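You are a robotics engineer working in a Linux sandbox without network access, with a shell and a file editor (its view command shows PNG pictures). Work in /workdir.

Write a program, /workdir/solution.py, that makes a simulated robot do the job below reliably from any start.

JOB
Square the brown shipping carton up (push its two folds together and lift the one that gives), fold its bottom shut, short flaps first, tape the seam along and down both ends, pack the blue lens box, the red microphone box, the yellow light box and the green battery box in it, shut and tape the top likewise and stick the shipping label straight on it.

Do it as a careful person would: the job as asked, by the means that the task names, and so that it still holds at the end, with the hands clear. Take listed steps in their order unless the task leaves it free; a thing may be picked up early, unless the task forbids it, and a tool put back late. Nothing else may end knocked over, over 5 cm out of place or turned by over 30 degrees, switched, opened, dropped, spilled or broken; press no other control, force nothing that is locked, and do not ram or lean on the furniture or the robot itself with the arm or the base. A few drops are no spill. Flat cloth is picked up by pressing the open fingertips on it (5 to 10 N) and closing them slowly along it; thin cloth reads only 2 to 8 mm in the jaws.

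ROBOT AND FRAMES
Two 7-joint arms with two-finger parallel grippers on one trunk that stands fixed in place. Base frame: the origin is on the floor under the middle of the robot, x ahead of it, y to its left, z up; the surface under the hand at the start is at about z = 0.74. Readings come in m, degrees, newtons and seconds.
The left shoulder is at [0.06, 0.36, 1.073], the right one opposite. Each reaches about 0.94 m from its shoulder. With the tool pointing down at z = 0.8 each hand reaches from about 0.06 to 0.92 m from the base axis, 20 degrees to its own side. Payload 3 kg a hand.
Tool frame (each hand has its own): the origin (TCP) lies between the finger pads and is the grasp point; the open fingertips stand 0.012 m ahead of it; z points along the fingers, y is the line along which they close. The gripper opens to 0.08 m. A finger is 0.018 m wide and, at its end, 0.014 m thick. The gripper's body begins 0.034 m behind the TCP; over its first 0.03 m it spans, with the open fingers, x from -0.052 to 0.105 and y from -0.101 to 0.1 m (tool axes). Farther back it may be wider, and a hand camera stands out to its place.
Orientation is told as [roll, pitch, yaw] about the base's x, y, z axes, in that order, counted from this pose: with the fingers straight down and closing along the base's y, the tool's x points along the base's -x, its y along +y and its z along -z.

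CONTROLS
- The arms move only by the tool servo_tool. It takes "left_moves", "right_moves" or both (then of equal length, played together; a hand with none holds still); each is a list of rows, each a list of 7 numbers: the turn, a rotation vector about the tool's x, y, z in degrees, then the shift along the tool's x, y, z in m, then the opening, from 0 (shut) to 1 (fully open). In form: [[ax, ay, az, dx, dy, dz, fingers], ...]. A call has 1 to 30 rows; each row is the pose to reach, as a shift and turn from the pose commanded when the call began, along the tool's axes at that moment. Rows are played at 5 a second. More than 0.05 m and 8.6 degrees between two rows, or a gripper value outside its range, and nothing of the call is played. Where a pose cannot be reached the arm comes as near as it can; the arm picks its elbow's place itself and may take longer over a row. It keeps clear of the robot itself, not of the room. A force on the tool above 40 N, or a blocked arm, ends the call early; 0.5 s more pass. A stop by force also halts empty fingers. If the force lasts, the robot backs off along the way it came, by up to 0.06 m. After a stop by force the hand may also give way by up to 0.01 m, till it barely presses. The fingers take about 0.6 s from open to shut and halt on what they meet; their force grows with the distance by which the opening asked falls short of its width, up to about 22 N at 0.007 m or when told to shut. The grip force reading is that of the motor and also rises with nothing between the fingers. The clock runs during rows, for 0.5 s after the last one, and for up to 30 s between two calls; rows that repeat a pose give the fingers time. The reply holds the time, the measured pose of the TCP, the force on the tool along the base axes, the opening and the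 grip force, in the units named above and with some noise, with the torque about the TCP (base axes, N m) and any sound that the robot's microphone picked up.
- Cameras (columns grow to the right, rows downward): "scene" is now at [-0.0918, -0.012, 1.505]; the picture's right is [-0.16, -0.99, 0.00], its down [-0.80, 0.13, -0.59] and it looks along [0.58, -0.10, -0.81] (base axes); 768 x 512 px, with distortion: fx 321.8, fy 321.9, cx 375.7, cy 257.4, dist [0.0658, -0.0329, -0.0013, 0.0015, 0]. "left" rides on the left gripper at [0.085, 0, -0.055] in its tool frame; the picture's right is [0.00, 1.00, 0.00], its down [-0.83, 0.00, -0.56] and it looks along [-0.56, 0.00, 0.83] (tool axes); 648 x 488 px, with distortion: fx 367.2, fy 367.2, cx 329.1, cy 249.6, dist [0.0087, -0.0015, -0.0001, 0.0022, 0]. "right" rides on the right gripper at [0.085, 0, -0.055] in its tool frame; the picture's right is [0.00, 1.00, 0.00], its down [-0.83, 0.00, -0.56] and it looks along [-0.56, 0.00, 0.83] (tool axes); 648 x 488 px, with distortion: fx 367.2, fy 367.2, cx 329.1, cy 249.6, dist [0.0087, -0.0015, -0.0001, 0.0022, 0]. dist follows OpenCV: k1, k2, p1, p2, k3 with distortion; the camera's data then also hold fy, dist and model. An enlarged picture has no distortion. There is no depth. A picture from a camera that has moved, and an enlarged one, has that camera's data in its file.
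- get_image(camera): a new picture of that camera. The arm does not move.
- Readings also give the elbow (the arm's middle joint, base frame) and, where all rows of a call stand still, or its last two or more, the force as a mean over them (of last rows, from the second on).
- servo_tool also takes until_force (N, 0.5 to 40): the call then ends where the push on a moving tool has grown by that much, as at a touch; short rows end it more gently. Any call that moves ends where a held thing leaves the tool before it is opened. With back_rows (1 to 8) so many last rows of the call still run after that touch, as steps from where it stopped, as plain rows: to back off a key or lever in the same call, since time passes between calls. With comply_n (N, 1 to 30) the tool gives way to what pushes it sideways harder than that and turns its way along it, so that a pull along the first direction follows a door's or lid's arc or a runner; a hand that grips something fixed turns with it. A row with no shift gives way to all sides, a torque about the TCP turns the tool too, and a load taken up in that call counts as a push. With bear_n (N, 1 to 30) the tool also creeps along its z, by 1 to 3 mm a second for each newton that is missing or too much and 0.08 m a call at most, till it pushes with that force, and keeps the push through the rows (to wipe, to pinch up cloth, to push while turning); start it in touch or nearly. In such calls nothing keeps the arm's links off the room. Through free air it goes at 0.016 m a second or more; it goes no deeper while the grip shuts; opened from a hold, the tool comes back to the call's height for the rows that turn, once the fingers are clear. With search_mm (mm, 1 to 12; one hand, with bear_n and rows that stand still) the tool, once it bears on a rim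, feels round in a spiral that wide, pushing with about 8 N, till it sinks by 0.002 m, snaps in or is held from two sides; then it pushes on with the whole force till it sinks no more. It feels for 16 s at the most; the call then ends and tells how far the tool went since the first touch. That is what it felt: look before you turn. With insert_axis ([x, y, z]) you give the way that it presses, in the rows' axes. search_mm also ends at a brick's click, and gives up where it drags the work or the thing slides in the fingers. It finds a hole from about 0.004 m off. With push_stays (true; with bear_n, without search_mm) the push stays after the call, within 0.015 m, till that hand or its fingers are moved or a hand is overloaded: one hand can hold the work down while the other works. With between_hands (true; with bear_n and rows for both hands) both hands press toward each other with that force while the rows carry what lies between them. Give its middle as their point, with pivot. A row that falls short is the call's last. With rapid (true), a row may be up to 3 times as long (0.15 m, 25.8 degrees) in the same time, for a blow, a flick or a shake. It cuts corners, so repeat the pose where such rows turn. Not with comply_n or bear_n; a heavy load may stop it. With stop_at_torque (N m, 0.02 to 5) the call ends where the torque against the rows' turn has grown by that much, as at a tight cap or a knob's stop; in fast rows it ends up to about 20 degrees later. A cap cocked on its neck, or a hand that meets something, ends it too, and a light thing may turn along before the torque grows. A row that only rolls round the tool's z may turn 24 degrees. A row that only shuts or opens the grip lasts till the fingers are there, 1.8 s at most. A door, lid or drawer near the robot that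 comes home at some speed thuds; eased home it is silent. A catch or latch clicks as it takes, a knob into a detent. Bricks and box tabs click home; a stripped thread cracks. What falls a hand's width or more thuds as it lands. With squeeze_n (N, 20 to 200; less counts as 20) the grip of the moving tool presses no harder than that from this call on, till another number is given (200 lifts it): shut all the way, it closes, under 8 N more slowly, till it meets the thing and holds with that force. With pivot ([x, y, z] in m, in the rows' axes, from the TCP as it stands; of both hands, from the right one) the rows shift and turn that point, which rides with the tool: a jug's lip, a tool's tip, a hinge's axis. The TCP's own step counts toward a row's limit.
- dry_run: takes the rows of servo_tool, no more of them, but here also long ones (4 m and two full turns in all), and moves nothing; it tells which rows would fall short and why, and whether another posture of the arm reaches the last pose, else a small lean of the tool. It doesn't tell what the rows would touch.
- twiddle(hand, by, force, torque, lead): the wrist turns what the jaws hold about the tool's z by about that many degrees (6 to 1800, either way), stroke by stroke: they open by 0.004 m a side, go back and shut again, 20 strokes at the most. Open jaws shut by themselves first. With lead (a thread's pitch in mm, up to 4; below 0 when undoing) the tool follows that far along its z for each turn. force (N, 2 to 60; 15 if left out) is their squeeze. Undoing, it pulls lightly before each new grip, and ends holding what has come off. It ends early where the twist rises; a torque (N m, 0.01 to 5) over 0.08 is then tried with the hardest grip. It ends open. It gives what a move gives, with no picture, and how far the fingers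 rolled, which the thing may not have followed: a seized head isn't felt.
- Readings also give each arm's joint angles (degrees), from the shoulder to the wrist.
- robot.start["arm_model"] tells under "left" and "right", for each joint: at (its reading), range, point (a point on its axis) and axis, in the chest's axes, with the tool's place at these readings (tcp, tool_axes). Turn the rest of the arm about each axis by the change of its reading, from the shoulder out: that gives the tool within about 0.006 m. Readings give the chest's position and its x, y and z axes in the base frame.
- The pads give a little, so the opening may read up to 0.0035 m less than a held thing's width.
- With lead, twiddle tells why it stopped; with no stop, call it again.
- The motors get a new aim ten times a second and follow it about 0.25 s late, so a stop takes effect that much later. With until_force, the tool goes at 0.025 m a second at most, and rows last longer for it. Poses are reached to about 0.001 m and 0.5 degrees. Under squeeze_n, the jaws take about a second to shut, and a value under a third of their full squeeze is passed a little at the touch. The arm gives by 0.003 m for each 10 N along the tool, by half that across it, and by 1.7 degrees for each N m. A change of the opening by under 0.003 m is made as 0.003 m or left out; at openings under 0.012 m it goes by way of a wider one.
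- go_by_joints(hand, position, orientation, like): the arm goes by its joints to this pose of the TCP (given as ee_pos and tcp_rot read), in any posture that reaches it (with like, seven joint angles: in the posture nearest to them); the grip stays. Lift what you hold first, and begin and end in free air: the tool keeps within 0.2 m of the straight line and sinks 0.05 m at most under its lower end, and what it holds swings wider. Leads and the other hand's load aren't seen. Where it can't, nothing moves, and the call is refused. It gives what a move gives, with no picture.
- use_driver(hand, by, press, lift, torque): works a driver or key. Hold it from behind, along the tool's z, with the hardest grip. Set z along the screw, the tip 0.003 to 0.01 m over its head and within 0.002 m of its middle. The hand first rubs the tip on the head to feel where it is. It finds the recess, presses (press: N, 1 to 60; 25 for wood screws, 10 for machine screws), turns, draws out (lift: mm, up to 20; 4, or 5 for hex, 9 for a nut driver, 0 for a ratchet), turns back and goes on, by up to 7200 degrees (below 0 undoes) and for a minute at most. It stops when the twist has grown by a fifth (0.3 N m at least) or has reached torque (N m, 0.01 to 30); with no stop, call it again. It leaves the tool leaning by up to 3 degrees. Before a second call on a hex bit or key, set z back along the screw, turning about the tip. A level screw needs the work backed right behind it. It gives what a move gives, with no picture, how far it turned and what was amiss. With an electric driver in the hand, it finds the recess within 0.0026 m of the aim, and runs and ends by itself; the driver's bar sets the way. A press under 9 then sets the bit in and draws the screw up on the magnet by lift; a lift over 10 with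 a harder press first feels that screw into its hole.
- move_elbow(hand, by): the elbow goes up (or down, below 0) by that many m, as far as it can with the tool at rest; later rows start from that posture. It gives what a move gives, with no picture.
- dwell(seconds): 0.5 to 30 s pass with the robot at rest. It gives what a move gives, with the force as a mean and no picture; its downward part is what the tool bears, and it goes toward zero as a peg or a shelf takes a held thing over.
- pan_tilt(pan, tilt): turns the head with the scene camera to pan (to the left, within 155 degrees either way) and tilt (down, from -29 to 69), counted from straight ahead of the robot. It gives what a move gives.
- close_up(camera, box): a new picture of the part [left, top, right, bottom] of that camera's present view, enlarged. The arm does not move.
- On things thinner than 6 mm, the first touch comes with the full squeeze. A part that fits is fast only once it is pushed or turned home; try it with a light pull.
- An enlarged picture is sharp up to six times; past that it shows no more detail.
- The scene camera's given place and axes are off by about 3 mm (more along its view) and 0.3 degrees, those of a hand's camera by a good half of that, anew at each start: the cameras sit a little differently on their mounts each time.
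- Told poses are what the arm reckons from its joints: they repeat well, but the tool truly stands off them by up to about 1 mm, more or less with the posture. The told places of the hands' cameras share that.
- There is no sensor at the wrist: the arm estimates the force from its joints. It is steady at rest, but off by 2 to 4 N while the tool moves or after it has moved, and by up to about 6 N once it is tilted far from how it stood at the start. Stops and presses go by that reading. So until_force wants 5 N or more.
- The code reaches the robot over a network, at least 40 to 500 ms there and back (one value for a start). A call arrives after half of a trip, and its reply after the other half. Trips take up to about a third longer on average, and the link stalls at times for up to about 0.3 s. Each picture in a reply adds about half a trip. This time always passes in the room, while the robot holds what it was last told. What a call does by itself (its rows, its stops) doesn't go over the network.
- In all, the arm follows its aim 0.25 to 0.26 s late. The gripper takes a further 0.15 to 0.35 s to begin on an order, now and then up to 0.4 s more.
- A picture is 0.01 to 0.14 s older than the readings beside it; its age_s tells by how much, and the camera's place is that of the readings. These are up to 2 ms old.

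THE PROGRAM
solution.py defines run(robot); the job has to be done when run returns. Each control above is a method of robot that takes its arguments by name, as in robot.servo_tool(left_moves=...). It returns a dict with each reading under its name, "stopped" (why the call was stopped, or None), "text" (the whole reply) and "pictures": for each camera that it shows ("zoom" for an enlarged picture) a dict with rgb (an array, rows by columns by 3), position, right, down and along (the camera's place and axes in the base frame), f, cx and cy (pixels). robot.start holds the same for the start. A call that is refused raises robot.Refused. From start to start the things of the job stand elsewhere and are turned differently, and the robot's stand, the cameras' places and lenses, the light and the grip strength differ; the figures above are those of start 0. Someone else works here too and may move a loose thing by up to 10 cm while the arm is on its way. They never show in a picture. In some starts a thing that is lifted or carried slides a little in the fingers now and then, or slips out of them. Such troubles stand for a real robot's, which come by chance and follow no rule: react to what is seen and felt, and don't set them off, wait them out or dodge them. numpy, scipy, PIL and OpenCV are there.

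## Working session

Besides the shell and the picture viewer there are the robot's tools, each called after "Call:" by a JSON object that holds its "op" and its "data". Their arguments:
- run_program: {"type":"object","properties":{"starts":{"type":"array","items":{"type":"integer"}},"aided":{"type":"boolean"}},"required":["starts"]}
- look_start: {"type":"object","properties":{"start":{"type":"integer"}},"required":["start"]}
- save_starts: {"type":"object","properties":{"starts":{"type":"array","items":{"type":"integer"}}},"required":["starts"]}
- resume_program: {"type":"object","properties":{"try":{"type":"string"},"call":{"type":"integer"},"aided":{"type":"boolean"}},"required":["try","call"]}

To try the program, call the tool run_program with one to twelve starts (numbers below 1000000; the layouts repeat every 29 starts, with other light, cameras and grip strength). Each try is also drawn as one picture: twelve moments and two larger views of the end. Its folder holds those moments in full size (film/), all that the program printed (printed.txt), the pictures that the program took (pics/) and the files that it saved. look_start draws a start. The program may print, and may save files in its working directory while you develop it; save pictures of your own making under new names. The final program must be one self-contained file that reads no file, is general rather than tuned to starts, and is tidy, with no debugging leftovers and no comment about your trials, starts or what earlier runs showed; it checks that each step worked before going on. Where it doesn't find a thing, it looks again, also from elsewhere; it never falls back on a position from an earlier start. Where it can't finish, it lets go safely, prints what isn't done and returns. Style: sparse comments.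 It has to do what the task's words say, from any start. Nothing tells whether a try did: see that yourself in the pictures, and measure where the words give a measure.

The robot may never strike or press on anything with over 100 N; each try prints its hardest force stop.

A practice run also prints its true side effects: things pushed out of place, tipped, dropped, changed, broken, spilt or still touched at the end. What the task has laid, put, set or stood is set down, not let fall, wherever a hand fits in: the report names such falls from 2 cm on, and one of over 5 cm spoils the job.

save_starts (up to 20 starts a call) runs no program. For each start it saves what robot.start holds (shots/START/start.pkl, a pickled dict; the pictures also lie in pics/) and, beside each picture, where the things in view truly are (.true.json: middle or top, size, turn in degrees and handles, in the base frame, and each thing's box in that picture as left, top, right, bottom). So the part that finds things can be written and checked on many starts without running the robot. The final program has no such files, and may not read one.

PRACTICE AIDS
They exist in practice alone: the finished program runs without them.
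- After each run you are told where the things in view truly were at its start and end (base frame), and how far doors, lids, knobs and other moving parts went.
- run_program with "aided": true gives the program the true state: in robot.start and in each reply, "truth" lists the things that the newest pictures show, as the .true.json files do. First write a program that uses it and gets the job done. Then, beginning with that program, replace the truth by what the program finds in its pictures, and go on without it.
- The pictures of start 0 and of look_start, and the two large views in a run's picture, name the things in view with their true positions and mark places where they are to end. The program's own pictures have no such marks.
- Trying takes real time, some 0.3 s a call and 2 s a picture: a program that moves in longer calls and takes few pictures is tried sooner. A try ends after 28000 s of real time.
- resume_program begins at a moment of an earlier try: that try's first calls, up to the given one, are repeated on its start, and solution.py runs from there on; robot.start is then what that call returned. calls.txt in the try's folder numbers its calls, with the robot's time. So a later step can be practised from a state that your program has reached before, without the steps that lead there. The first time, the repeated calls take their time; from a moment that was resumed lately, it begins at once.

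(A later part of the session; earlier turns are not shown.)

```bash
cd /workdir && sed -n 1,300p src/d_job.py
```

```text
def diagonal(angle):
    """The distance between the two folds of the carton when it is opened by this angle."""
    return math.sqrt(LENGTH ** 2 + WIDTH ** 2 + 2 * LENGTH * WIDTH * cos(angle)) + CARD * sin(angle / 2)


def on_flap(box, out, long, angle, reach, lean, inside=False):
    """Open fingertips side by side on a flap that is folded inward by angle, reach from its crease."""
    crease = box.at + out * ((WIDTH if long else LENGTH) + CARD) / 2 - (0 if long else CARD) * UP
    along, face = UP * cos(angle) - out * sin(angle), out * cos(angle) + UP * sin(angle)
    R = leaning(out, lean)
    return crease + reach * along + (-TIP if inside else TIP) * face - 0.005 * R[:, 2], R, 1.0


def pressing(point, R, opening=1.0):
    return point - TIP * R[:, 2], R, opening


def gun_pose(box, back, height, handle, slid=0.0, aside=0.0):
    """The hand that holds the gun's roller back from the carton's middle, above its top, the handle raised so far."""
    travel = -box.ahead
    along, across = travel * cos(handle) + UP * sin(handle), UP * cos(handle) - travel * sin(handle)
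    roller = box.at + back * travel - aside * box.left + (height + 0.003) * UP
    return roller + along * (GUN_ROLLER[0] + slid) - across * GUN_ROLLER[1], axes(np.cross(along, across), across)


def pinching(spot):
    """The hand that holds the label by its near end, the jaws sloping down ahead."""
    R = leaning(-spot.ahead, 42, -spot.left)
    return turn(R[:, 1] * np.sign(R[2, 1]), -45) @ R


def watching(spot):
    """The hand that looks at the label, ready to pinch it."""
    return spot.at - 0.085 * spot.ahead + 0.06 * spot.left + 0.11 * UP, pinching(spot), 0.5


class Job:
    def __init__(self, robot):
        self.rig = Rig(robot)
        self.arms = self.left, self.right = self.rig.arms
        self.box = None

    # Looking

    def above(self, spot, z, lean=20, span=0.19):
        """Both hands over a spot, their cameras looking in from either side."""
        return {a: (level(spot.at, z) + a.side * span * spot.left, leaning(a.side * spot.left, lean), 1.0) for a in self.arms}

    def rise(self):
        self.rig.both({a: (level(a.p, max(a.p[2], 1.1)),) for a in self.arms}, speed=0.15, may_stop=True)

    def stand_back(self, span=0.4):
        self.rise()
        self.rig.both(self.above(Spot(vec(0.45, 0, 0), 0), 1.15, 10, span), hold=1, slack=0.05)

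    def seek(self, model, spot, *stations, twist=0.0):
        """Come near a thing through these stations, looking from each; follow it if it has been moved."""
        for attempt in range(4):
            for station in stations:
                guess, poses = spot, station(spot)
                if station is stations[0]:
                    self.rig.ready(poses, twist=twist)
                else:
                    self.rig.both(poses, hold=1)
                views = [self.rig.picture(arm.name) for arm in poses]
                spot = model.find(views, guess)
                if spot is None or spot.apart(guess) > 0.03 or abs(spot.yaw - guess.yaw) > 15:
                    break
            else:
                if model is CARTON:
                    self.views = views
                return spot
            if spot is None:
                self.stand_back(0.4 + 0.04 * attempt)
                spot = model.find([self.rig.head_view(guess.at, 0.35)], guess, 0.4) or guess
        raise Failed("the %s was not found" % model.name)

    def look(self, box):
        self.box = self.seek(CARTON, box, lambda spot: self.above(spot, spot.at[2] + 0.19))
        return self.box

    def park(self, arm):
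        self.rig.go(arm, self.above(self.box, self.box.at[2] + 0.22, span=0.32)[arm])

    def survey(self):
        def bench(label):
            return Spot(level(label.at, TABLE) + 0.41 * label.left, label.yaw)

        def find(model, guess, radius):
            spot = model.find([view], guess, radius)
            check(spot, "the %s was not found" % model.name)
            return spot

        for attempt, (aside, span) in enumerate(((0.0, 0.4), (-0.2, 0.5), (0.2, 0.5))):
            self.stand_back(span)
            view = self.rig.head_view(vec(0.55, aside, TABLE), 0.42 + abs(aside))
            try:
                flat = self.flat = find(FLAT, Spot(vec(0.55, 0, TABLE), 0), 0.5)
                gun = self.gun = find(GUN, Spot(level(flat.at, GUN_HEIGHT) - vec(0, 0.3, 0), 0), 0.3)
                tray = level(flat.at, TRAY_FLOOR) + vec(0, 0.33, 0)
                self.goods = {item.name: find(item_model(item), Lying(tray, 0, item.size), 0.3) for item in ITEMS}
                break
            except Failed:
                if attempt == 2:
                    raise
        self.rig.calibrate()
        guess = Spot(level(gun.at + 0.0885 * gun.ahead - 0.106 * gun.left, LABEL_HEIGHT), gun.yaw)
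        self.label = self.seek(LABEL, guess, lambda spot: {self.right: self.above(spot, 1.02, 0, 0.04)[self.right]})
        self.bench = bench(self.label)
        self.backstop = self.bench.at[0] + backstop(view, bench(guess) if guess.apart(self.label) < 0.03 else self.bench)

    def on_bench(self, x, z):
        return level(self.bench.at + self.bench.ahead * (x - self.bench.at[0]) / self.bench.ahead[0], z)

    def work_place(self, rim):
        """Where the right arm can draw the gun along the seam, clear of what stands behind."""
        at = self.on_bench(min(0.55, self.backstop - (0.19 if rim == HIGH_RIM else 0.225), self.bench.at[0] - 0.01), rim)
        at[1] = np.clip(0.04 + 0.4 * (0.55 - at[0]), at[1] - 0.04, at[1] + 0.11)
        return Spot(at, 0.0)

    # Squaring up

    def slide_flat(self, flat, goal):
        def press(spot, heights):
            return {a: (level(spot.at, z) + a.side * 0.115 * spot.left, leaning(a.side * spot.left, a.side * 6), 1.0) for a, z in zip(self.arms, heights)}

        heights = TABLE + 0.0215, TABLE + 0.0255
        self.rig.both(raised(press(flat, heights), 0.03))
        self.rig.bear(press(flat, heights), 9)
        heights = [a.p[2] for a in self.arms]
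        self.rig.both(*[press(flat.toward(goal, k / 3), heights) for k in (1, 2, 3)], speed=0.08, spin=15, hold=1)
        self.rig.both(raised(press(goal, heights), 0.03), speed=0.1)

    def by_folds(self, spot, angle, push, heights, tilts, roll=0):
        """The fingertips in the carton's two folds."""
        span = math.sqrt(diagonal(angle) ** 2 - (heights[0] - heights[1]) ** 2)
        folds = [level(spot.at, TABLE + h) + a.side * span / 2 * spot.left for a, h in zip(self.arms, heights)]
        poses = {}
        for arm, fold, other, tilt in zip(self.arms, folds, folds[::-1], tilts):
            R = turn(spot.left, roll) @ leaning(arm.side * spot.left, tilt)
            poses[arm] = (fold + push * unit(other - fold) - R @ vec(-0.009, 0, TIP), R, 0.6)
        return poses

    def squeeze(self, spot):
        return (self.left.force - self.right.force) @ spot.left / 2

    @contextmanager
    def carrying(self):
        """Should the work with both hands fail, lower the carton till it rests and part the hands."""
        try:
            yield
        except Failed:
            self.rig.both({a: (a.p - max(0.0, min(0.14, a.p[2] - 0.76)) * UP,) for a in self.arms}, speed=0.025, until_force=TOUCH, may_stop=True)
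            apart = unit(level(self.left.p - self.right.p, 0))
            self.rig.both({a: (a.p + 0.02 * a.side * apart,) for a in self.arms}, speed=0.04, may_stop=True)
            raise

    def lay_out(self):
        """Slide the flat carton to where there is room for the fingers at both folds."""
        back = np.clip(self.bench.at[0] - 0.38, 0.125, 0.15)
        goal = Spot(self.bench.at - back * self.bench.ahead + 0.005 * self.bench.left, self.bench.yaw)
        for _ in range(4):
            flat = self.flat = self.seek(FLAT, self.flat, lambda spot: self.above(replace(spot, at=spot.at + 0.03 * spot.ahead), 0.98, 10))
            if abs((flat.at - goal.at) @ goal.left) < 0.008 and flat.apart(goal) < 0.02 and abs(flat.yaw - goal.yaw) < 4:
                return flat
            self.slide_flat(flat, goal)
            self.flat = goal
        raise Failed("the flat carton would not slide into place")

    def square_up(self):
        if self.box is None:
            flat = self.lay_out()
            with self.carrying():
                self.open_up(flat)
                box = self.stand_up(flat)
            self.look(box)
        check(abs(self.box.shear) < 12, "the carton does not stand square")

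    def open_up(self, flat):
        rig = self.rig
        low, upright = (0.0015, 0.007), (0, -8)
        beside = self.by_folds(flat, 0, -0.008, low, upright)
        rig.both(raised(beside, 0.03), slack=0.03)
        rig.both(beside, speed=0.06, hold=1)
        free, push = self.squeeze(flat), 0.009
        for _ in range(3):
            rig.both(self.by_folds(flat, 0, push, low, upright), speed=0.012, hold=1)
            missing = 26 - (self.squeeze(flat) - free)
            if abs(missing) < 2.5:
                break
            push += np.clip(0.0004 * missing, -0.003, 0.003)
        check(missing < 12, "the fingers missed the carton's folds")
        rig.both(self.by_folds(flat, 0, push, (0.0215, low[1]), upright), speed=0.01)
        rig.both(self.by_folds(flat, 10, 0.010, (0.04, low[1]), upright), self.by_folds(flat, 15, 0.007, (0.06, low[1]), upright), speed=0.03)
        rig.both(self.by_folds(flat, 20, 0.005, (0.09, 0.03), (0, 0)), self.by_folds(flat, 32, 0.003, (0.13, 0.12), (10, 10)), speed=0.025, spin=8, hold=1)
        check(self.squeeze(flat) - free < 15, "the carton did not open")

    def stand_up(self, flat):
        """Turn the opened carton bottom up in the air, fold it past square so that it springs back square, set it down."""
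        def held(spot, angle, height=0.2, tilt=85, roll=90, push=0.003):
            return self.by_folds(spot, angle, push, (height, height), (tilt, tilt), roll)

        rig = self.rig
        x = min(0.56, self.bench.at[0] - 0.03, self.backstop - 0.18)
        middle = Spot(self.on_bench(min(x, self.bench.at[0] - 0.07), TABLE), flat.yaw)
        place = Spot(self.on_bench(x, TABLE), -27.0)
        rig.both(held(flat.toward(middle, 0.5), 40, 0.17, 20, 0), held(middle, 45, tilt=45, roll=0), speed=0.05, spin=12)
        rig.both(*[held(middle, 45, tilt=tilt, roll=0) for tilt in (65, 85)], speed=0.05, spin=20)
        rig.both(*[held(middle, 50, roll=roll) for roll in (30, 60, 90)], speed=0.05, spin=30)
        rig.both(*[held(middle.toward(place, max(0, angle - 80) / 56), angle, 0.2 - 0.04 * (angle - 50) / 86, push=0.002)
                   for angle in range(66, 137, 14)], speed=0.05, spin=20, hold=2)
        rig.both(held(place, 128, 0.15), held(place, 118, 0.133), speed=0.04, hold=1)
        rig.both(*[held(place, angle, 0.133, push=0.002) for angle in (100, 85, 68)], speed=0.05, hold=1)
        rig.both(held(place, 60, 0.2), held(place, 55, 0.24))
        return Box(level(place.at, HIGH_RIM), place.yaw + 54)

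    # Folding

    def fold_short_flaps(self):
        """Crease them far past flat, so that they stay down."""
        rig, box = self.rig, self.box
        ends = {self.left: box.ahead, self.right: -box.ahead}

        def short(angle, reach, lean):
            poses = {}
            for arm, out in ends.items():
                R = leaning(out, lean * (1.3 if arm is self.left else 0.5), arm.side * box.left)
                along, face = UP * cos(angle) - out * sin(angle), out * cos(angle) + UP * sin(angle)
                finger = R @ vec(0, -0.047 * np.sign(R[:, 1] @ out), 0.005)
                poses[arm] = (box.at + out * LENGTH / 2 + reach * along + TIP * face - finger, R, 1.0)
            return poses

        def creased(gap):
            return {a: (box.at + out * (LENGTH / 2 + 0.04 - gap) - 0.022 * UP, leaning(out, 0, a.side * box.left), 1.0)
                    for a, out in ends.items()}

        rig.both(raised(short(-15, 0.06, 0), 0.1), short(-15, 0.06, 0))
        way = [short(*a) for a in ((10, 0.06, 0), (30, 0.06, 10), (45, 0.058, 20), (60, 0.052, 28), (75, 0.045, 28), (90, 0.04, 28),
                                   (105, 0.039, 28), (120, 0.038, 28), (140, 0.035, 20), (155, 0.032, 8))]
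        rig.both(*way, creased(0.012), speed=0.05, spin=25)
        rig.both(creased(0.001), speed=0.02, hold=2)
        rig.both(*way[:3:-1], speed=0.08)
        rig.both(raised(way[4], 0.1), raised(short(0, 0.06, 0), 0.1))
        check(min(self.look(replace(box, flaps=(0, 0, 93, 93))).flaps[2:]) > 25, "a short flap is still up")

    def fold_long_flaps(self):
        rig, box = self.rig, self.box
        rig.both(raised(self.long_flaps(box, -20, 0.06, 15), 0.05), self.long_flaps(box, -20, 0.06, 15))
        rig.both(*[self.long_flaps(box, angle, 0.055, 20 + angle / 5) for angle in (0, 15, 30, 45, 60, 75, 88)], speed=0.05, hold=2)
        self.leave_flaps(box)

    def long_flaps(self, box, angle, reach, lean, inside=False):
        return {a: on_flap(box, a.side * box.left, True, angle, reach, lean, inside) for a in self.arms}

    def leave_flaps(self, box):
        self.rig.both(self.long_flaps(box, 60, 0.06, 35), self.long_flaps(box, 25, 0.07, 30), speed=0.12)
        flaps = self.look(replace(box, flaps=(43, 43, 90, 90))).flaps
        check(min(flaps[:2]) > 25 and min(flaps[2:]) > 45, "the flaps are not folded in")

    def spread_flaps(self):
        rig, box = self.rig, self.box
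        inside = [self.long_flaps(box, angle, 0.06, 20, True) for angle in (8, -10, -30, -50, -70, -85)]
        rig.both(raised(inside[0], 0.08))
        rig.both(inside[0], speed=0.1)
        rig.both(*inside[1:], speed=0.06, hold=1)
        rig.both(inside[3], self.long_flaps(box, -20, 0.075, 20, True), raised(self.long_flaps(box, -20, 0.075, 20, True), 0.05), speed=0.15)
        check(max(self.look(replace(box, flaps=(-41, -41, 0, 0))).flaps[:2]) < -20, "the long flaps are in the way")

    def fold_top(self):
        rig, box, left, right = self.rig, self.look(self.box), self.left, self.right

        def short(angle, reach):
            return {left: on_flap(box, -box.ahead, False, angle * 1.035, reach, max(0, angle / 14)),
                    right: on_flap(box, box.ahead, False, angle, reach, 20 + angle / 10)}

        def long(arm, angle, reach=0.058, lean=45):
            return on_flap(box, arm.side * box.left, True, angle, reach, lean)

        def fold_long(arm):
            p, R, g = long(arm, -55, 0.062, 50)
            rig.go(arm, (p + 0.03 * arm.side * box.left + 0.09 * UP, R, g), (p + 0.03 * arm.side * box.left + 0.02 * UP,), (p,), speed=0.15)
            rig.go(arm, *[long(arm, angle) for angle in (-35, -15, 0, 20, 40, 55)], speed=0.06, hold=1)

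        check(max(box.flaps[:2]) < -20, "the long flaps are in the way")
        halfway = self.above(Spot(box.at, box.yaw + 45), box.at[2] + 0.19, 5, 0.16)
        rig.ready(halfway, twist=15)
        rig.ready({right: raised(short(-10, 0.06), 0.08)[right]}, twist=30)
        rig.ready({left: raised(short(-10, 0.06), 0.08)[left]})
        rig.both(short(-10, 0.06), speed=0.1)
        way = [short(*a) for a in ((10, 0.055), (30, 0.055), (50, 0.055), (70, 0.052), (90, 0.045), (103, 0.04), (112, 0.036))]
        rig.both(*way, speed=0.06, hold=1)
        rig.both(way[4], way[3], short(45, 0.06), raised(short(30, 0.06), 0.08), speed=0.15)
        hold = pressing(box.at + 0.04 * box.left - 0.006 * UP, leaning(box.left, 8))
        rig.both(halfway, {left: (hold[0] + 0.1 * UP, hold[1]), right: self.above(box, box.at[2] + 0.16, 30)[right]})
        rig.go(left, hold, speed=0.05, hold=2)
        fold_long(right)
        rig.go(left, (hold[0] + 0.09 * UP + 0.02 * box.left,), speed=0.12)
        fold_long(left)
        rig.both(*[self.long_flaps(box, angle, 0.055, 40) for angle in (72, 89)], speed=0.06, hold=2)
        self.leave_flaps(box)
```

```bash
cd /workdir && sed -n 300,600p src/d_job.py
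```

```text
        self.leave_flaps(box)

    # Carrying

    def clasp(self, spot, z, push, tilt, roll=0):
        """The open fingertips of both hands on the long walls."""
        poses = {}
        for arm in self.arms:
            out, Q = arm.side * spot.left, turn(spot.left, roll)
            R, flat = Q @ leaning(out, tilt), Q @ leaning(out, 90)
            edge = vec(0.009 if tilt > 90 else -0.009, 0, 0)
            wall = level(spot.at, z) + out * (WIDTH / 2 + CARD - push)
            poses[arm] = (wall + flat @ edge - R @ (edge + vec(0, 0, TIP)), R, 1.0)
        return poses

    def take_by_walls(self, box, z, tilt):
        self.rig.ready(raised(self.clasp(box, z, -0.04, tilt), 0.13))
        self.rig.both(self.clasp(box, z, -0.03, tilt), self.clasp(box, z, -0.01, tilt), speed=0.12)
        free = self.squeeze(box)
        self.rig.both(self.clasp(box, z, 0.005, tilt), speed=0.02, hold=2)
        check(self.squeeze(box) - free > 4, "the hands missed the carton")

    def carry_to(self, place):
        rig, box, tilt = self.rig, self.box, 28
        z, lift = box.at[2] - 0.042, 0.015 if box.at[2] == HIGH_RIM else 0.001
        self.take_by_walls(box, z, tilt)
        with self.carrying():
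            rig.both(*[self.clasp(box.toward(place, k / 4), z + lift, 0.005, tilt) for k in range(5)], speed=0.07, spin=15)
        rig.both(self.clasp(place, z, 0.005, tilt), speed=0.012, hold=1, may_stop=True)
        rig.both(self.clasp(place, z, -0.01, tilt), speed=0.04)
        rig.both(self.clasp(place, z + 0.03, -0.03, tilt), self.clasp(place, z + 0.15, -0.05, tilt))
        self.look(replace(box, at=place.at, yaw=place.yaw))

    def turn_over(self):
        rig, box = self.rig, self.box
        place = Spot(self.on_bench(min(0.535 - self.bench.at[1] / 4, self.work_place(LOW_RIM).at[0]), LOW_RIM), 0.0)
        if box.at[2] == HIGH_RIM:
            self.take_by_walls(box, HIGH_RIM - 0.054, 50)
            z = TABLE + 0.057
            with self.carrying():
                rig.both(self.clasp(box, 0.94, 0.005, 50), speed=0.08)
                rig.both(*[self.clasp(box, 0.94, 0.005, tilt) for tilt in (60, 70, 80, 90)], spin=25)
                rig.both(*[self.clasp(box, 0.94, 0.005, 90, roll) for roll in range(30, 181, 30)], spin=30)
                self.box = Box(place.at, place.yaw)
                rig.both(self.clasp(box, 0.94, 0.005, 100, 180), self.clasp(place, 0.94, 0.005, 115, 180), speed=0.08, spin=25)
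                rig.both(self.clasp(place, z + 0.012, 0.005, 115, 180), speed=0.08, hold=1)
            rig.both(self.clasp(place, z + 0.001, 0.005, 115, 180), speed=0.01, hold=2, may_stop=True)
            rig.both(self.clasp(place, z, -0.01, 115, 180), self.clasp(place, z + 0.05, -0.04, 115, 180), speed=0.08)
            rig.both(self.clasp(place, 1.02, -0.1, 115, 180), {a: (None, leaning(a.side * place.left, 40, -place.ahead)) for a in self.arms})
            self.look(self.box)
        check(max(self.box.flaps) < 20, "the carton does not stand open")

    # Taping

    def pick(self, arm, grasp, width, name):
        """Close on a thing that is this wide; grasp gives the hand's pose at a height over it."""
        rig, opening = self.rig, grasp(0.0)[2]
        rig.go(arm, grasp(0.0), speed=0.025, hold=1, until_force=TOUCH)
        rig.grip(arm, 0.0)
        if abs(arm.width - width) > 0.005:
            rig.grip(arm, 0.08 * opening)
            raise Failed("the grip on the %s missed" % name)

    def put_back(self, arm, grasp, height):
        rig = self.rig
        rig.go(arm, grasp(height)[:2], grasp(0.04)[:2], speed=0.15, spin=30, slack=0.03)
        rig.go(arm, grasp(0.0)[:2], speed=0.02, hold=1, until_force=TOUCH, may_stop=True)
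        rig.grip(arm, 0.08 * grasp(0.0)[2])
        rig.go(arm, grasp(0.2), slack=0.03)

    def tape(self):
        rig, arm = self.rig, self.right

        def grasp(gun, lift):
            return gun.at + lift * UP, leaning(-gun.ahead, 0), 0.6

        place = self.work_place(self.box.at[2])
        for _ in range(2):
            if self.box.apart(place) > 0.01 or abs(self.box.yaw) > 3:
                self.carry_to(place)
        rig.go(arm, grasp(self.gun, max(0.15, arm.p[2] - GUN_HEIGHT)))
        self.gun = self.seek(GUN, self.gun, *[lambda spot, lift=lift: {arm: grasp(spot, lift)} for lift in (0.15, 0.05)])
        self.pick(arm, partial(grasp, self.gun), GUN_HANDLE, GUN.name)
        self.handle = handle_widths(rig.picture(arm.name))
        height = 0.05
        try:
            rig.go(arm, grasp(self.gun, height)[:1], speed=0.05)
            self.gun_droop()
            height = 0.33
            rig.go(arm, grasp(self.gun, 0.3)[:1], speed=0.06)
            self.draw_tape()
        finally:
            if arm.width > GUN_HANDLE / 2:
                self.put_back(arm, partial(grasp, self.gun), height)
        self.inspect_tape()

    def gun_droop(self):
        """How far the roller has sunk away from the hand, as the handle's rear came nearer to the camera."""
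        rear, front = handle_widths(self.rig.picture(self.right.name)) / self.handle - 1
        check(-0.07 < min(rear, front) and max(rear, front) < 0.14, "the tape gun has slid in the fingers")
        return 0.13 * max(0.0, rear)

    def inspect_tape(self):
        rig, box = self.rig, self.look(replace(self.box, flaps=(90, 90, 90, 90)))
        check(min(box.flaps[:2]) > 58, "the tape does not hold the flaps")
        for arm, end in zip(self.arms, (1, -1)):
            home = arm.p, arm.R
            rig.go(arm, (box.at + end * LENGTH / 2 * box.ahead + 0.11 * UP, leaning(end * box.ahead, 0)), hold=1, slack=0.03)
            view = rig.picture(arm.name)
            rig.go(arm, home, slack=0.03)
            check(min(tape_cover(view, box, end)) > 0.75, "the tape is incomplete")

    def draw_tape(self):
        rig, box, left, right = self.rig, self.box, self.left, self.right
        try:
            self.stroke()
        except Failed:
            for arm in (right, left):
                rig.go(arm, (arm.p + 0.12 * UP,), speed=0.05, may_stop=True)
            raise
        finally:
            rig.go(left, self.above(box, box.at[2] + 0.19)[left])
            rig.go(right, gun_pose(box, 0, 0.09, 90))

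    def stroke(self):
        """Roll up the far end, along the seam and down the near end and cut, while the left hand holds the carton."""
        rig, box, left, right = self.rig, self.box, self.left, self.right
        top, end, slid = box.at + 0.002 * UP, LENGTH / 2, 0.0

        def roll(*points, **options):
            rig.go(right, *[gun_pose(box, *point, slid, droop) for point in points], hold=1, **options)
            check(abs(right.width - GUN_HANDLE) < 0.005, "the tape gun is loose in the hand")

        across = pressing(top - 0.06 * box.ahead, leaning(-box.ahead, 20), 0.85)
        beside = pressing(top + 0.062 * box.left, leaning(box.left, 35))
        p, R = gun_pose(box, -end - 0.027, 0.1, 97)
        rig.move({right: [(p - 0.12 * box.left, R), (p,)],
                  left: [(across[0] + 0.16 * UP + 0.1 * box.left + 0.04 * box.ahead,) + across[1:], ()]}, speed=0.15, spin=30)
        rig.go(left, (across[0] + 0.13 * UP,), (across[0] + 0.07 * UP,))
        rig.bear({left: across}, 16)
        droop = self.gun_droop()
        roll((-end - 0.025, -0.04, 102), speed=0.08)
        # The handle gives in the jaws, so the roller bears on this wall only while it is pushed in and a little down.
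        for back, height in ((-end - 0.003, -0.045), (-end - 0.001, -0.032), (-end + 0.001, -0.012)):
            rig.heard.clear()
            for more in (0.0, 0.004, 0.008):
                roll((back + more - 0.006, height + 0.007, 102), (back + more, height + more / 4, 102), speed=0.025)
                if rig.hears("rip"):
                    break
        roll((-end - 0.002, 0.012, 102), (-end + 0.008, 0.017, 94), speed=0.025, spin=15)
        landing = gun_pose(box, -end + 0.008, 0.007, 94, aside=droop)
        rig.bear({right: landing}, 8)
        slid = (right.p - landing[0])[2]
        roll((-0.04, 0.007, 88), speed=0.04, spin=15)
        rig.go(left, (across[0] + 0.065 * UP,), (beside[0] + 0.075 * UP + 0.06 * box.left - 0.05 * box.ahead,),
               (beside[0] + 0.04 * UP + 0.02 * box.left,) + beside[1:])
        rig.bear({left: beside}, 16)
        roll((0.05, 0.007, 62), (end - 0.005, 0.007, 36), speed=0.05, spin=15)
        # The roller keeps wide of the edge, where it would wedge.
        roll((end + 0.002, 0.008, 34), (end + 0.014, 0.006, 24), (end + 0.019, -0.009, 14), speed=0.03, spin=20)
        roll((end + 0.009, -0.011, 14), (end + 0.0065, -0.043, 14), (end + 0.008, -0.043, 30), speed=0.025, spin=20)
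        rig.heard.clear()
        for handle, push in ((48, 0.003), (55, 0.006), (61, 0.009), (61, 0.014)):
            roll((end - push + 0.0255 * sin(handle) - 0.0113 * cos(handle), -0.043, handle), speed=0.03, spin=15)
            if rig.hears("snap"):
                break
        roll((end + 0.03, -0.042, handle), (end + 0.025, 0.06, 65), speed=0.08)
        rig.go(left, (left.p + 0.05 * UP,))

    # Packing

    def pack(self, item):
        rig, arm = self.rig, self.left

        def grasp(spot, lift):
            camera = spot.left if item.by_ends else spot.ahead if far else -spot.ahead
            return spot.at + (spot.size[2] + lift) * UP, leaning(-camera, item.lean, camera), min(1.0, (item.grip(spot) + 0.016) / 0.08)

        if is_packed(self.views, self.box, item):
            return
        spot = self.goods[item.name]
        far = spot.at[0] > 0.69
        self.park(self.right)
        rig.go(arm, grasp(spot, 0.2), slack=0.05)
        spot = self.goods[item.name] = self.seek(item_model(item), spot, *[lambda at, lift=lift: {arm: grasp(at, lift)} for lift in (0.12, 0.045)], twist=30)
        self.pick(arm, partial(grasp, spot), item.grip(spot), item.name)
        try:
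            rig.go(arm, grasp(spot, 0.03)[:1], speed=0.05)
            rig.go(arm, grasp(spot, 0.2)[:1], speed=0.15, slack=0.03)
            self.put_in(item, spot)
        except Failed:
            self.rise()
            if arm.g == 0 and arm.width > item.grip(spot) / 2:
                self.put_back(arm, partial(grasp, spot), 0.2)
            raise
        check(is_packed([rig.picture(arm.name)], self.box, item), "the %s is not in the carton" % item.name)

    def put_in(self, item, spot):
        rig, arm, box = self.rig, self.left, self.box
        ahead, left, height = item.place
        upright = leaning(-box.left, item.lean, box.left)
        over = box.at + left * box.left
        goal = level(over + ahead * box.ahead, TABLE + height + spot.size[2])
        if not item.tip:
            over = over + ahead * box.ahead
        rig.ready({arm: (over + 0.14 * UP, upright)}, twist=35)
        rig.go(arm, (over + 0.02 * UP,), speed=0.08)
        rig.go(arm, (goal, turn(box.left, item.tip) @ upright), speed=0.025, spin=15, hold=2, until_force=TOUCH, may_stop=True)
        check(arm.width > item.grip(spot) / 2 and arm.p[2] < goal[2] + 0.025, "the %s does not go in" % item.name)
        rig.grip(arm, item.grip(spot) + 0.012)
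        rig.go(arm, (arm.p + 0.02 * UP,), (over + 0.02 * UP, upright), (over + 0.14 * UP,), speed=0.08, spin=25)

    # Labelling

    def take_label(self):
        rig, arm = self.rig, self.right
        rig.go(arm, (self.box.at + 0.19 * UP - 0.06 * self.box.left, pinching(self.box), 0.5), (watching(self.label)[0] + 0.03 * UP,))
        label = self.label = self.seek(LABEL, self.label, lambda spot: {arm: watching(spot)})
        bend = label.at + (LABEL_END - LABEL_SIZE[0] / 2) * label.ahead

        def lifting(angle, opening, below=0.0):
            """The lower pad under the label's free end, which is bent up by angle."""
            end = bend + LABEL_END * (UP * sin(angle) - label.ahead * cos(angle))
            along, across = label.ahead * cos(48) - UP * sin(48), label.ahead * sin(48) + UP * cos(48)
            return end + 0.005 * along + (opening / 2 - below) * across, pinching(label), opening / 0.08

        p, R, g = lifting(0, 0.04, 0.004)
        rig.go(arm, (p - 0.035 * label.ahead + 0.05 * UP, R, g), (p - 0.035 * label.ahead,))
        rig.go(arm, (p,), speed=0.05, hold=1)
        rig.go(arm, *[lifting(*a) for a in ((0, 0.04), (16, 0.04), (32, 0.04), (40, 0.03), (45, 0.02), (48, 0.012), (50, 0.0))], speed=0.01, hold=4)
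        rig.go(arm, (arm.p + 0.012 * label.ahead + 0.035 * UP,), (arm.p + 0.025 * label.ahead + 0.135 * UP,), speed=0.05, hold=2)

    def lay_label(self):
        rig, arm, box = self.rig, self.right, self.box
        place = Spot(box.at + 0.002 * UP - 0.04 * box.left - 0.03 * box.ahead, box.yaw)
        far = place.at + (LABEL_SIZE[0] / 2 - 0.004) * box.ahead

        def lay(back, height):
            return far - back * box.ahead + height * UP, pinching(box)

        self.park(self.left)
        self.take_label()
        for lowest in (0.024, 0.022):
            rig.go(arm, (*lay(0.067, 0.15), 0.0), lay(0.067, 0.12), speed=0.12, hold=4)
            rig.go(arm, lay(0.067, 0.085), lay(0.082, 0.055), lay(0.088, 0.038), speed=0.03)
            rig.go(arm, lay(0.093, lowest), speed=0.012, hold=2, may_stop=True)
            rig.grip(arm, 0.012)
            rig.go(arm, lay(0.125, 0.03), lay(0.15, 0.05), speed=0.025)
            rig.go(arm, lay(0.15, 0.11), watching(place), hold=1)
            label = LABEL.find([rig.picture(arm.name)], place, 0.0)
            if label and label.apart(place) < 0.04:
                self.label = label
                return
        raise Failed("the label is not on the carton")

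    def press_label(self):
        rig, arm, middle = self.rig, self.right, self.label.at
        R = leaning(-self.label.left, 0)
        self.park(self.left)
        rig.go(arm, (middle + 0.1 * UP, R, 1.0))
        for opening in (1.0, 0.52, 0.0):
            rig.go(arm, pressing(middle + 0.008 * UP, R, opening), speed=0.08, hold=3)
            rig.go(arm, pressing(middle - 0.003 * UP, R, opening), (None,), pressing(middle + 0.008 * UP, R, opening), speed=0.012, may_stop=True)
        rig.go(arm, (middle + 0.12 * UP,))
        box = self.look(self.box)
        label = LABEL.find(self.views, self.label, 0.0)
        check(label and abs(wrapped(label.yaw - box.yaw, 90)) < 8, "the label is not straight on the carton")

    def steps(self):
        return (("finding the things", self.survey), ("squaring the carton up", self.square_up),
                ("folding the bottom's short flaps", self.fold_short_flaps), ("folding the bottom's long flaps", self.fold_long_flaps),
                ("taping the bottom", self.tape), ("turning the carton over", self.turn_over), ("opening the top", self.spread_flaps),
                *[("packing the " + item.name, partial(self.pack, item)) for item in ITEMS],
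                ("folding the top shut", self.fold_top), ("taping the top", self.tape),
                ("laying the label on", self.lay_label), ("pressing the label down", self.press_label))

    def attempt(self, step, tries=4):
        """Do a step, and again after a fresh look if it fails; returns the last trouble or None."""
        for again in range(tries):
            try:
                if again and self.box:
                    self.look(self.box)
                return step()
            except Failed as why:
                trouble = why
                with suppress(Failed):
                    self.rise()
        return trouble


def run(robot):
    job = Job(robot)
    steps = job.steps()
    for i, (_, step) in enumerate(steps):
        trouble = job.attempt(step)
        if trouble:
            print("Stopped: %s. Not done: %s." % (trouble, ", ".join(name for name, _ in steps[i:])))
            return
    print("The carton is packed, taped and labelled.")
```

```bash
cd /workdir && cat src/x_dbg.py; cat lg.sh; cat ends.py; ls runs | tail -12; ls runs/074_start116
```

```text
# ---- development only
import json, sys
np.set_printoptions(precision=4, suppress=True, linewidth=200)
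LOG = open('log.txt', 'w'); LOOKS = open('looks.jsonl', 'w'); TR = {}; LASTPIC = []
def log(*a): print(*a, file=LOG, flush=True)
def short_name(n): return n.replace('brown shipping carton', 'C')
def summary(truth):
    out = []
    for t in truth:
        n = short_name(t['name'])
        if 'now' in t:
            if abs(t['now']) > 2.5 and n not in ('C back wall', 'C right wall'): out.append(''.join(w[0] for w in n.split()[1:]) + '=%.0f' % t['now'])
        elif 'centre' in t and 'yaw' in t:
            o = TR.get(n)
            if o is None or np.linalg.norm(np.subtract(o['centre'], t['centre'])) > 0.0025 or abs(o['yaw'] - t['yaw']) > 1.5 or abs(o['tilt'] - t['tilt']) > 1.5:
                out.append('%s%s y%.0f t%.0f' % (n.split()[-2 if 'box' in n else -1], t['centre'], t['yaw'], t['tilt']))
            else: continue
        TR[n] = t
    return ' '.join(sorted(out))
_take = Rig.take
def take(self, reply):
    r = _take(self, reply); self.reply = reply
    f = sys._getframe(1); names = []
    while f:
        if isinstance(f.f_locals.get('self'), Job): names.append('%s:%d' % (f.f_code.co_name, f.f_lineno))
        f = f.f_back
    s = '#%s %.0fs %s ' % (getattr(self.robot, '_n', '?'), reply.get('time', 0), names[0] if names else '')
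    if 'pictures' in reply and reply['pictures']: LASTPIC.append((getattr(self.robot, '_n', 0), list(reply['pictures'])))
    for a in self.arms:
        q = np.array(reply.get(a.name + '_joint angles', [0] * 7)); m = np.minimum(q - [-164, -99, -164, 6, -164, -33, -209], [164, 99, 164, 174, 164, 179, 119] - q)
        s += '%s%s F%s w%.0f %s' % (a.name[0].upper(), np.round(a.at, 3).tolist(), np.round(a.force).astype(int).tolist(), a.width * 1000, ('g%.0f ' % reply.get(a.name + '_gripper_force', 0) if 'pick' in s else '') + ('q%d!%d ' % (m.argmin() + 1, m.min()) if m.min() < 10 else ''))
    if not reply.get('pictures') or 'time' in reply:
        log(s.replace(', ', ','), summary(reply.get('truth') or []).replace(', ', ','))
        log('   q', *[np.round(reply[a.name + '_joint angles']).astype(int).tolist() + np.round(reply[a.name + '_elbow'], 2).tolist() for a in self.arms])
    else: summary(reply.get('truth') or [])
    for l in reply.get('text', '').split('\n'):
        if l.strip() and not l.startswith(('left_', 'right_', 'time', 'chest', 'head', 'left joints', 'right joints', 'truth', 'stops so far')) and not reply.get('pictures'): log('   >', l[:260])
    return r
Rig.take = take
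def T(rig, name):
    for t in rig.reply.get('truth') or []:
        if short_name(t['name']) == name: return t
    return TR.get(name)
RIG = []
def true_of(m, guess):
    rig = RIG[0]
    if m is FLAT:
        t = T(rig, 'C'); y = t['yaw'] + 90; return Spot(level(t['centre'], TABLE) - 0.08 * heading(y + 90), y)
    if m is GUN:
        t = T(rig, 'red tape gun'); y = t['yaw']; return Spot(level(t['centre'], GUN_HEIGHT) - 0.0285 * heading(y) - 0.0176 * heading(y + 90), y)
    if m is LABEL:
        t = T(rig, 'shipping label'); return Spot(vec(*t['centre']), t['yaw'] + 90)
    if m is CARTON:
        t = T(rig, 'C'); w = T(rig, 'C back wall'); return Spot(level((vec(*t['centre']) + vec(*w['centre'])) / 2, guess.at[2]), guess.yaw + wrapped(t['yaw'] - guess.yaw, 180))
    t = T(rig, m.name); return Spot(vec(*t['centre']), wrapped(t['yaw'], 90))
def js(s): return None if s is None else {k: (np.asarray(v).tolist()) for k, v in s.__dict__.items()}
_find = Model.find
def find(self, views, guess, *a):
    r = _find(self, views, guess, *a)
    try: t = true_of(self, guess)
    except Exception: t = None
    print(json.dumps({'kind': self.name, 'guess': js(guess), 'found': js(r), 'true': js(t), 'score': self.score, 'pics': [v.n for v in views]}), file=LOOKS, flush=True)
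    log('   SEE %s %.2f' % (self.name, self.score), 'NONE' if r is None else 'from guess %s err %s %s' % (Spot.since(r, guess).round(), t and Spot.since(r, t).round(1), (np.round(r.flaps), round(float(r.shear), 1)) if self is CARTON else 'ON SIDE' if isinstance(r, Lying) and r.size[1] < r.size[2] else ''))
    return r
Model.find = find
_vinit = View.__init__
def vinit(self, p): _vinit(self, p); self.n = LASTPIC[-1] if LASTPIC else None
View.__init__ = vinit
_taped = tape_cover
def tape_cover(*a): r = _taped(*a); log('   TAPE', np.round(r, 2)); return r
_packed = is_packed
def is_packed(*a): r = _packed(*a); log('   PACKED', a[2].colour, r); return r
_finit = Failed.__init__
def finit(self, *a): _finit(self, *a); log('   FAILED', *a); print('failed:', *a)
Failed.__init__ = finit

CAM_AT, CAM_ALONG = vec(0.085, 0, -0.055), unit(vec(-0.562, 0, 0.827))
def view_pose(target, along, dist, y):
    along = unit(along); y = unit(np.asarray(y, float) - np.dot(y, along) * along)
    R = axes(along, y) @ axes(CAM_ALONG, vec(0, 1, 0)).T
    return np.asarray(target) - along * dist - R @ CAM_AT, R
def swing(rig, arm, p, R, like=None):
    rpy = Rotation.from_matrix(R @ DOWN_POSE).as_euler("xyz", degrees=True)
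    rig.take(rig.robot.go_by_joints(hand=arm.name, position=[float(v) for v in p], orientation=[float(v) for v in rpy], **({} if like is None else {"like": [float(v) for v in like]}))); arm.sync()

import pickle, copy
STATES = {}; JOB = []
_jinit = Job.__init__
def jinit(self, robot): JOB.append(self); _jinit(self, robot); RIG.append(self.rig)
Job.__init__ = jinit
def dump(rig):
    if not JOB: return
    st = {k: (type(v).__name__, v.__dict__) if isinstance(v, Spot) else {n: s.__dict__ for n, s in v.items()} if k == 'goods' else v for k, v in JOB[0].__dict__.items() if isinstance(v, (Spot, float)) or k == 'goods'}
    with open('states.pkl', 'ab') as f: pickle.dump((getattr(rig.robot, '_n', 0), [(a.p, a.R, a.g) for a in rig.arms], st), f)
_play = Rig.play
def play(self, *a): dump(self); return _play(self, *a)
Rig.play = play
def restore(robot, name, n, first=None):
    """state after log line #n"""
    job = Job(robot); f = open('/workdir/runs/%s/states.pkl' % name, 'rb')
    while True:
        k, arms, st = pickle.load(f)
        if k >= n: break
    for cam in ('left', 'right'):
        g = '/workdir/runs/%s/pics/000_%s' % (first or name, cam); d = json.load(open(g + '.json')); d['rgb'] = cv2.imread(g + '.png')[..., ::-1].copy(); job.rig.mounts[cam] = mount_error(View(d))
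    for a, (p, R, g) in zip(job.arms, arms): a.p, a.R, a.g = p, R, g
    for k, v in st.items():
        setattr(job, k, {n: Lying(**{'size': [i.size for i in ITEMS if i.name == n][0], **d}) for n, d in v.items()} if k == 'goods' else globals()[v[0]](**v[1]) if isinstance(v, tuple) else v)
    return job

_run = run
def run(robot):
    try: _run(robot)
    finally:
        if QUIET: robot.pan_tilt(pan=150, tilt=-25); robot.get_image(camera='scene')
QUIET = True

_hm = handle_widths
def handle_widths(v):
    m = _hm(v); log('   GUN', m); return m
#!/bin/bash
# lg.sh run from to [width]
awk -v a=${2:-0} -v b=${3:-9999} '/^#/{n=substr($1,2)+0} n>=a&&n<=b' runs/$1/log.txt | grep -v "${Q:-^   q}" | grep -v ' 0s \|> taken\|times; it has\|^carton\|^flat' | sed 's/ w80//g; s/ [bflr][bt]f=\(90\|89\|-41\)//g; s/ lw=8[89]//; s/\([^0-9]\)0\.\([0-9]\)/\1.\2/g; s/ (the readings are from.*//' | cut -c1-${4:-200}
import cv2,glob,numpy as np,sys,re,json
rows=[]
for run in sys.argv[1:]:
    log=open(f'runs/{run}/log.txt').read(); calls=sorted(glob.glob(f'runs/{run}/pics/*.json'))
    ims=[]
    for f in calls:
        if 'scene' in f or 'zoom' in f or 'true' in f: continue
        d=json.load(open(f)); z=d['position'][2]; al=d['along']
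        if abs(abs(al[0])-.56)<.03 and abs(al[1])<.05 and abs(al[2]+.83)<.02 and min(abs(z-1.008),abs(z-1.087))<.004 and abs(d['position'][1])<.16:
            ims.append(cv2.resize(cv2.imread(f[:-5]+'.png')[110:230,250:410],None,fx=2,fy=2,interpolation=cv2.INTER_CUBIC))
    ims=(ims[-4:]+[np.zeros((240,320,3),np.uint8)]*4)[:4]; r=np.hstack(ims); cv2.putText(r,run,(2,14),0,.5,(0,0,255),1); rows.append(r)
cv2.imwrite('/tmp/s.png',np.vstack(rows))
070_start109
071_start109
072_start109
073_start109
074_start116
074_start117
074_start120
074_start122
074_start124
074_start133
074_start136
074_start138
calls.txt
film
film.png
log.txt
looks.jsonl
pics
printed.txt
solution.py
states.pkl
```

```bash
cd /workdir && for s in 116 117 120 122 124 133 136 138; do echo == $s; grep -h "TAPE\|FAILED" runs/074_start$s/log.txt | tr -s ' \n' ' '; echo; tail -1 runs/074_start$s/calls.txt | cut -c1-60; done; python3 ends.py 074_start{116,117,120,122,124,133,136,138}
```

```text
== 116
 TAPE [1. 1.] TAPE [1. 1.] FAILED stopped in row 1 (left hand): the held thing left the tool; the commanded pose is now the measured one FAILED stopped in row 4 (left hand): the held thing left the tool; the commanded pose is now the measured one TAPE [1. 1.] TAPE [1. 1.] 
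362 703.5 s get_image
== 117
 TAPE [1. 1.] TAPE [1. 1.] TAPE [1. 1.] TAPE [1. 1.] 
329 753.0 s get_image
== 120
 FAILED the tape gun was not found TAPE [1. 1.] TAPE [1. 1.] FAILED stopped in row 5 (left hand): the held thing left the tool; the commanded pose is now the measured one TAPE [1. 1.] TAPE [1. 1.] 
351 766.1 s get_image
== 122
 TAPE [1. 1.] TAPE [1. 1.] TAPE [1. 1.] TAPE [1. 1.] 
325 725.4 s get_image
== 124
 TAPE [1. 1.] TAPE [1. 1.] TAPE [1. 1.] TAPE [1. 1.] 
329 656.5 s get_image
== 133
 TAPE [1. 1.] TAPE [1. 1.] TAPE [1. 1.] TAPE [1. 1.] 
323 655.7 s get_image
== 136
 FAILED the tape gun was not found TAPE [1. 1.] TAPE [1. 1.] FAILED stopped in row 5 (left hand): the held thing left the tool; the commanded pose is now the measured one TAPE [1. 1.] TAPE [1. 1.] 
345 742.3 s get_image
== 138
 TAPE [1. 1.] TAPE [1. 1.] TAPE [1. 1.] TAPE [1. 1.] 
325 710.4 s get_image
```

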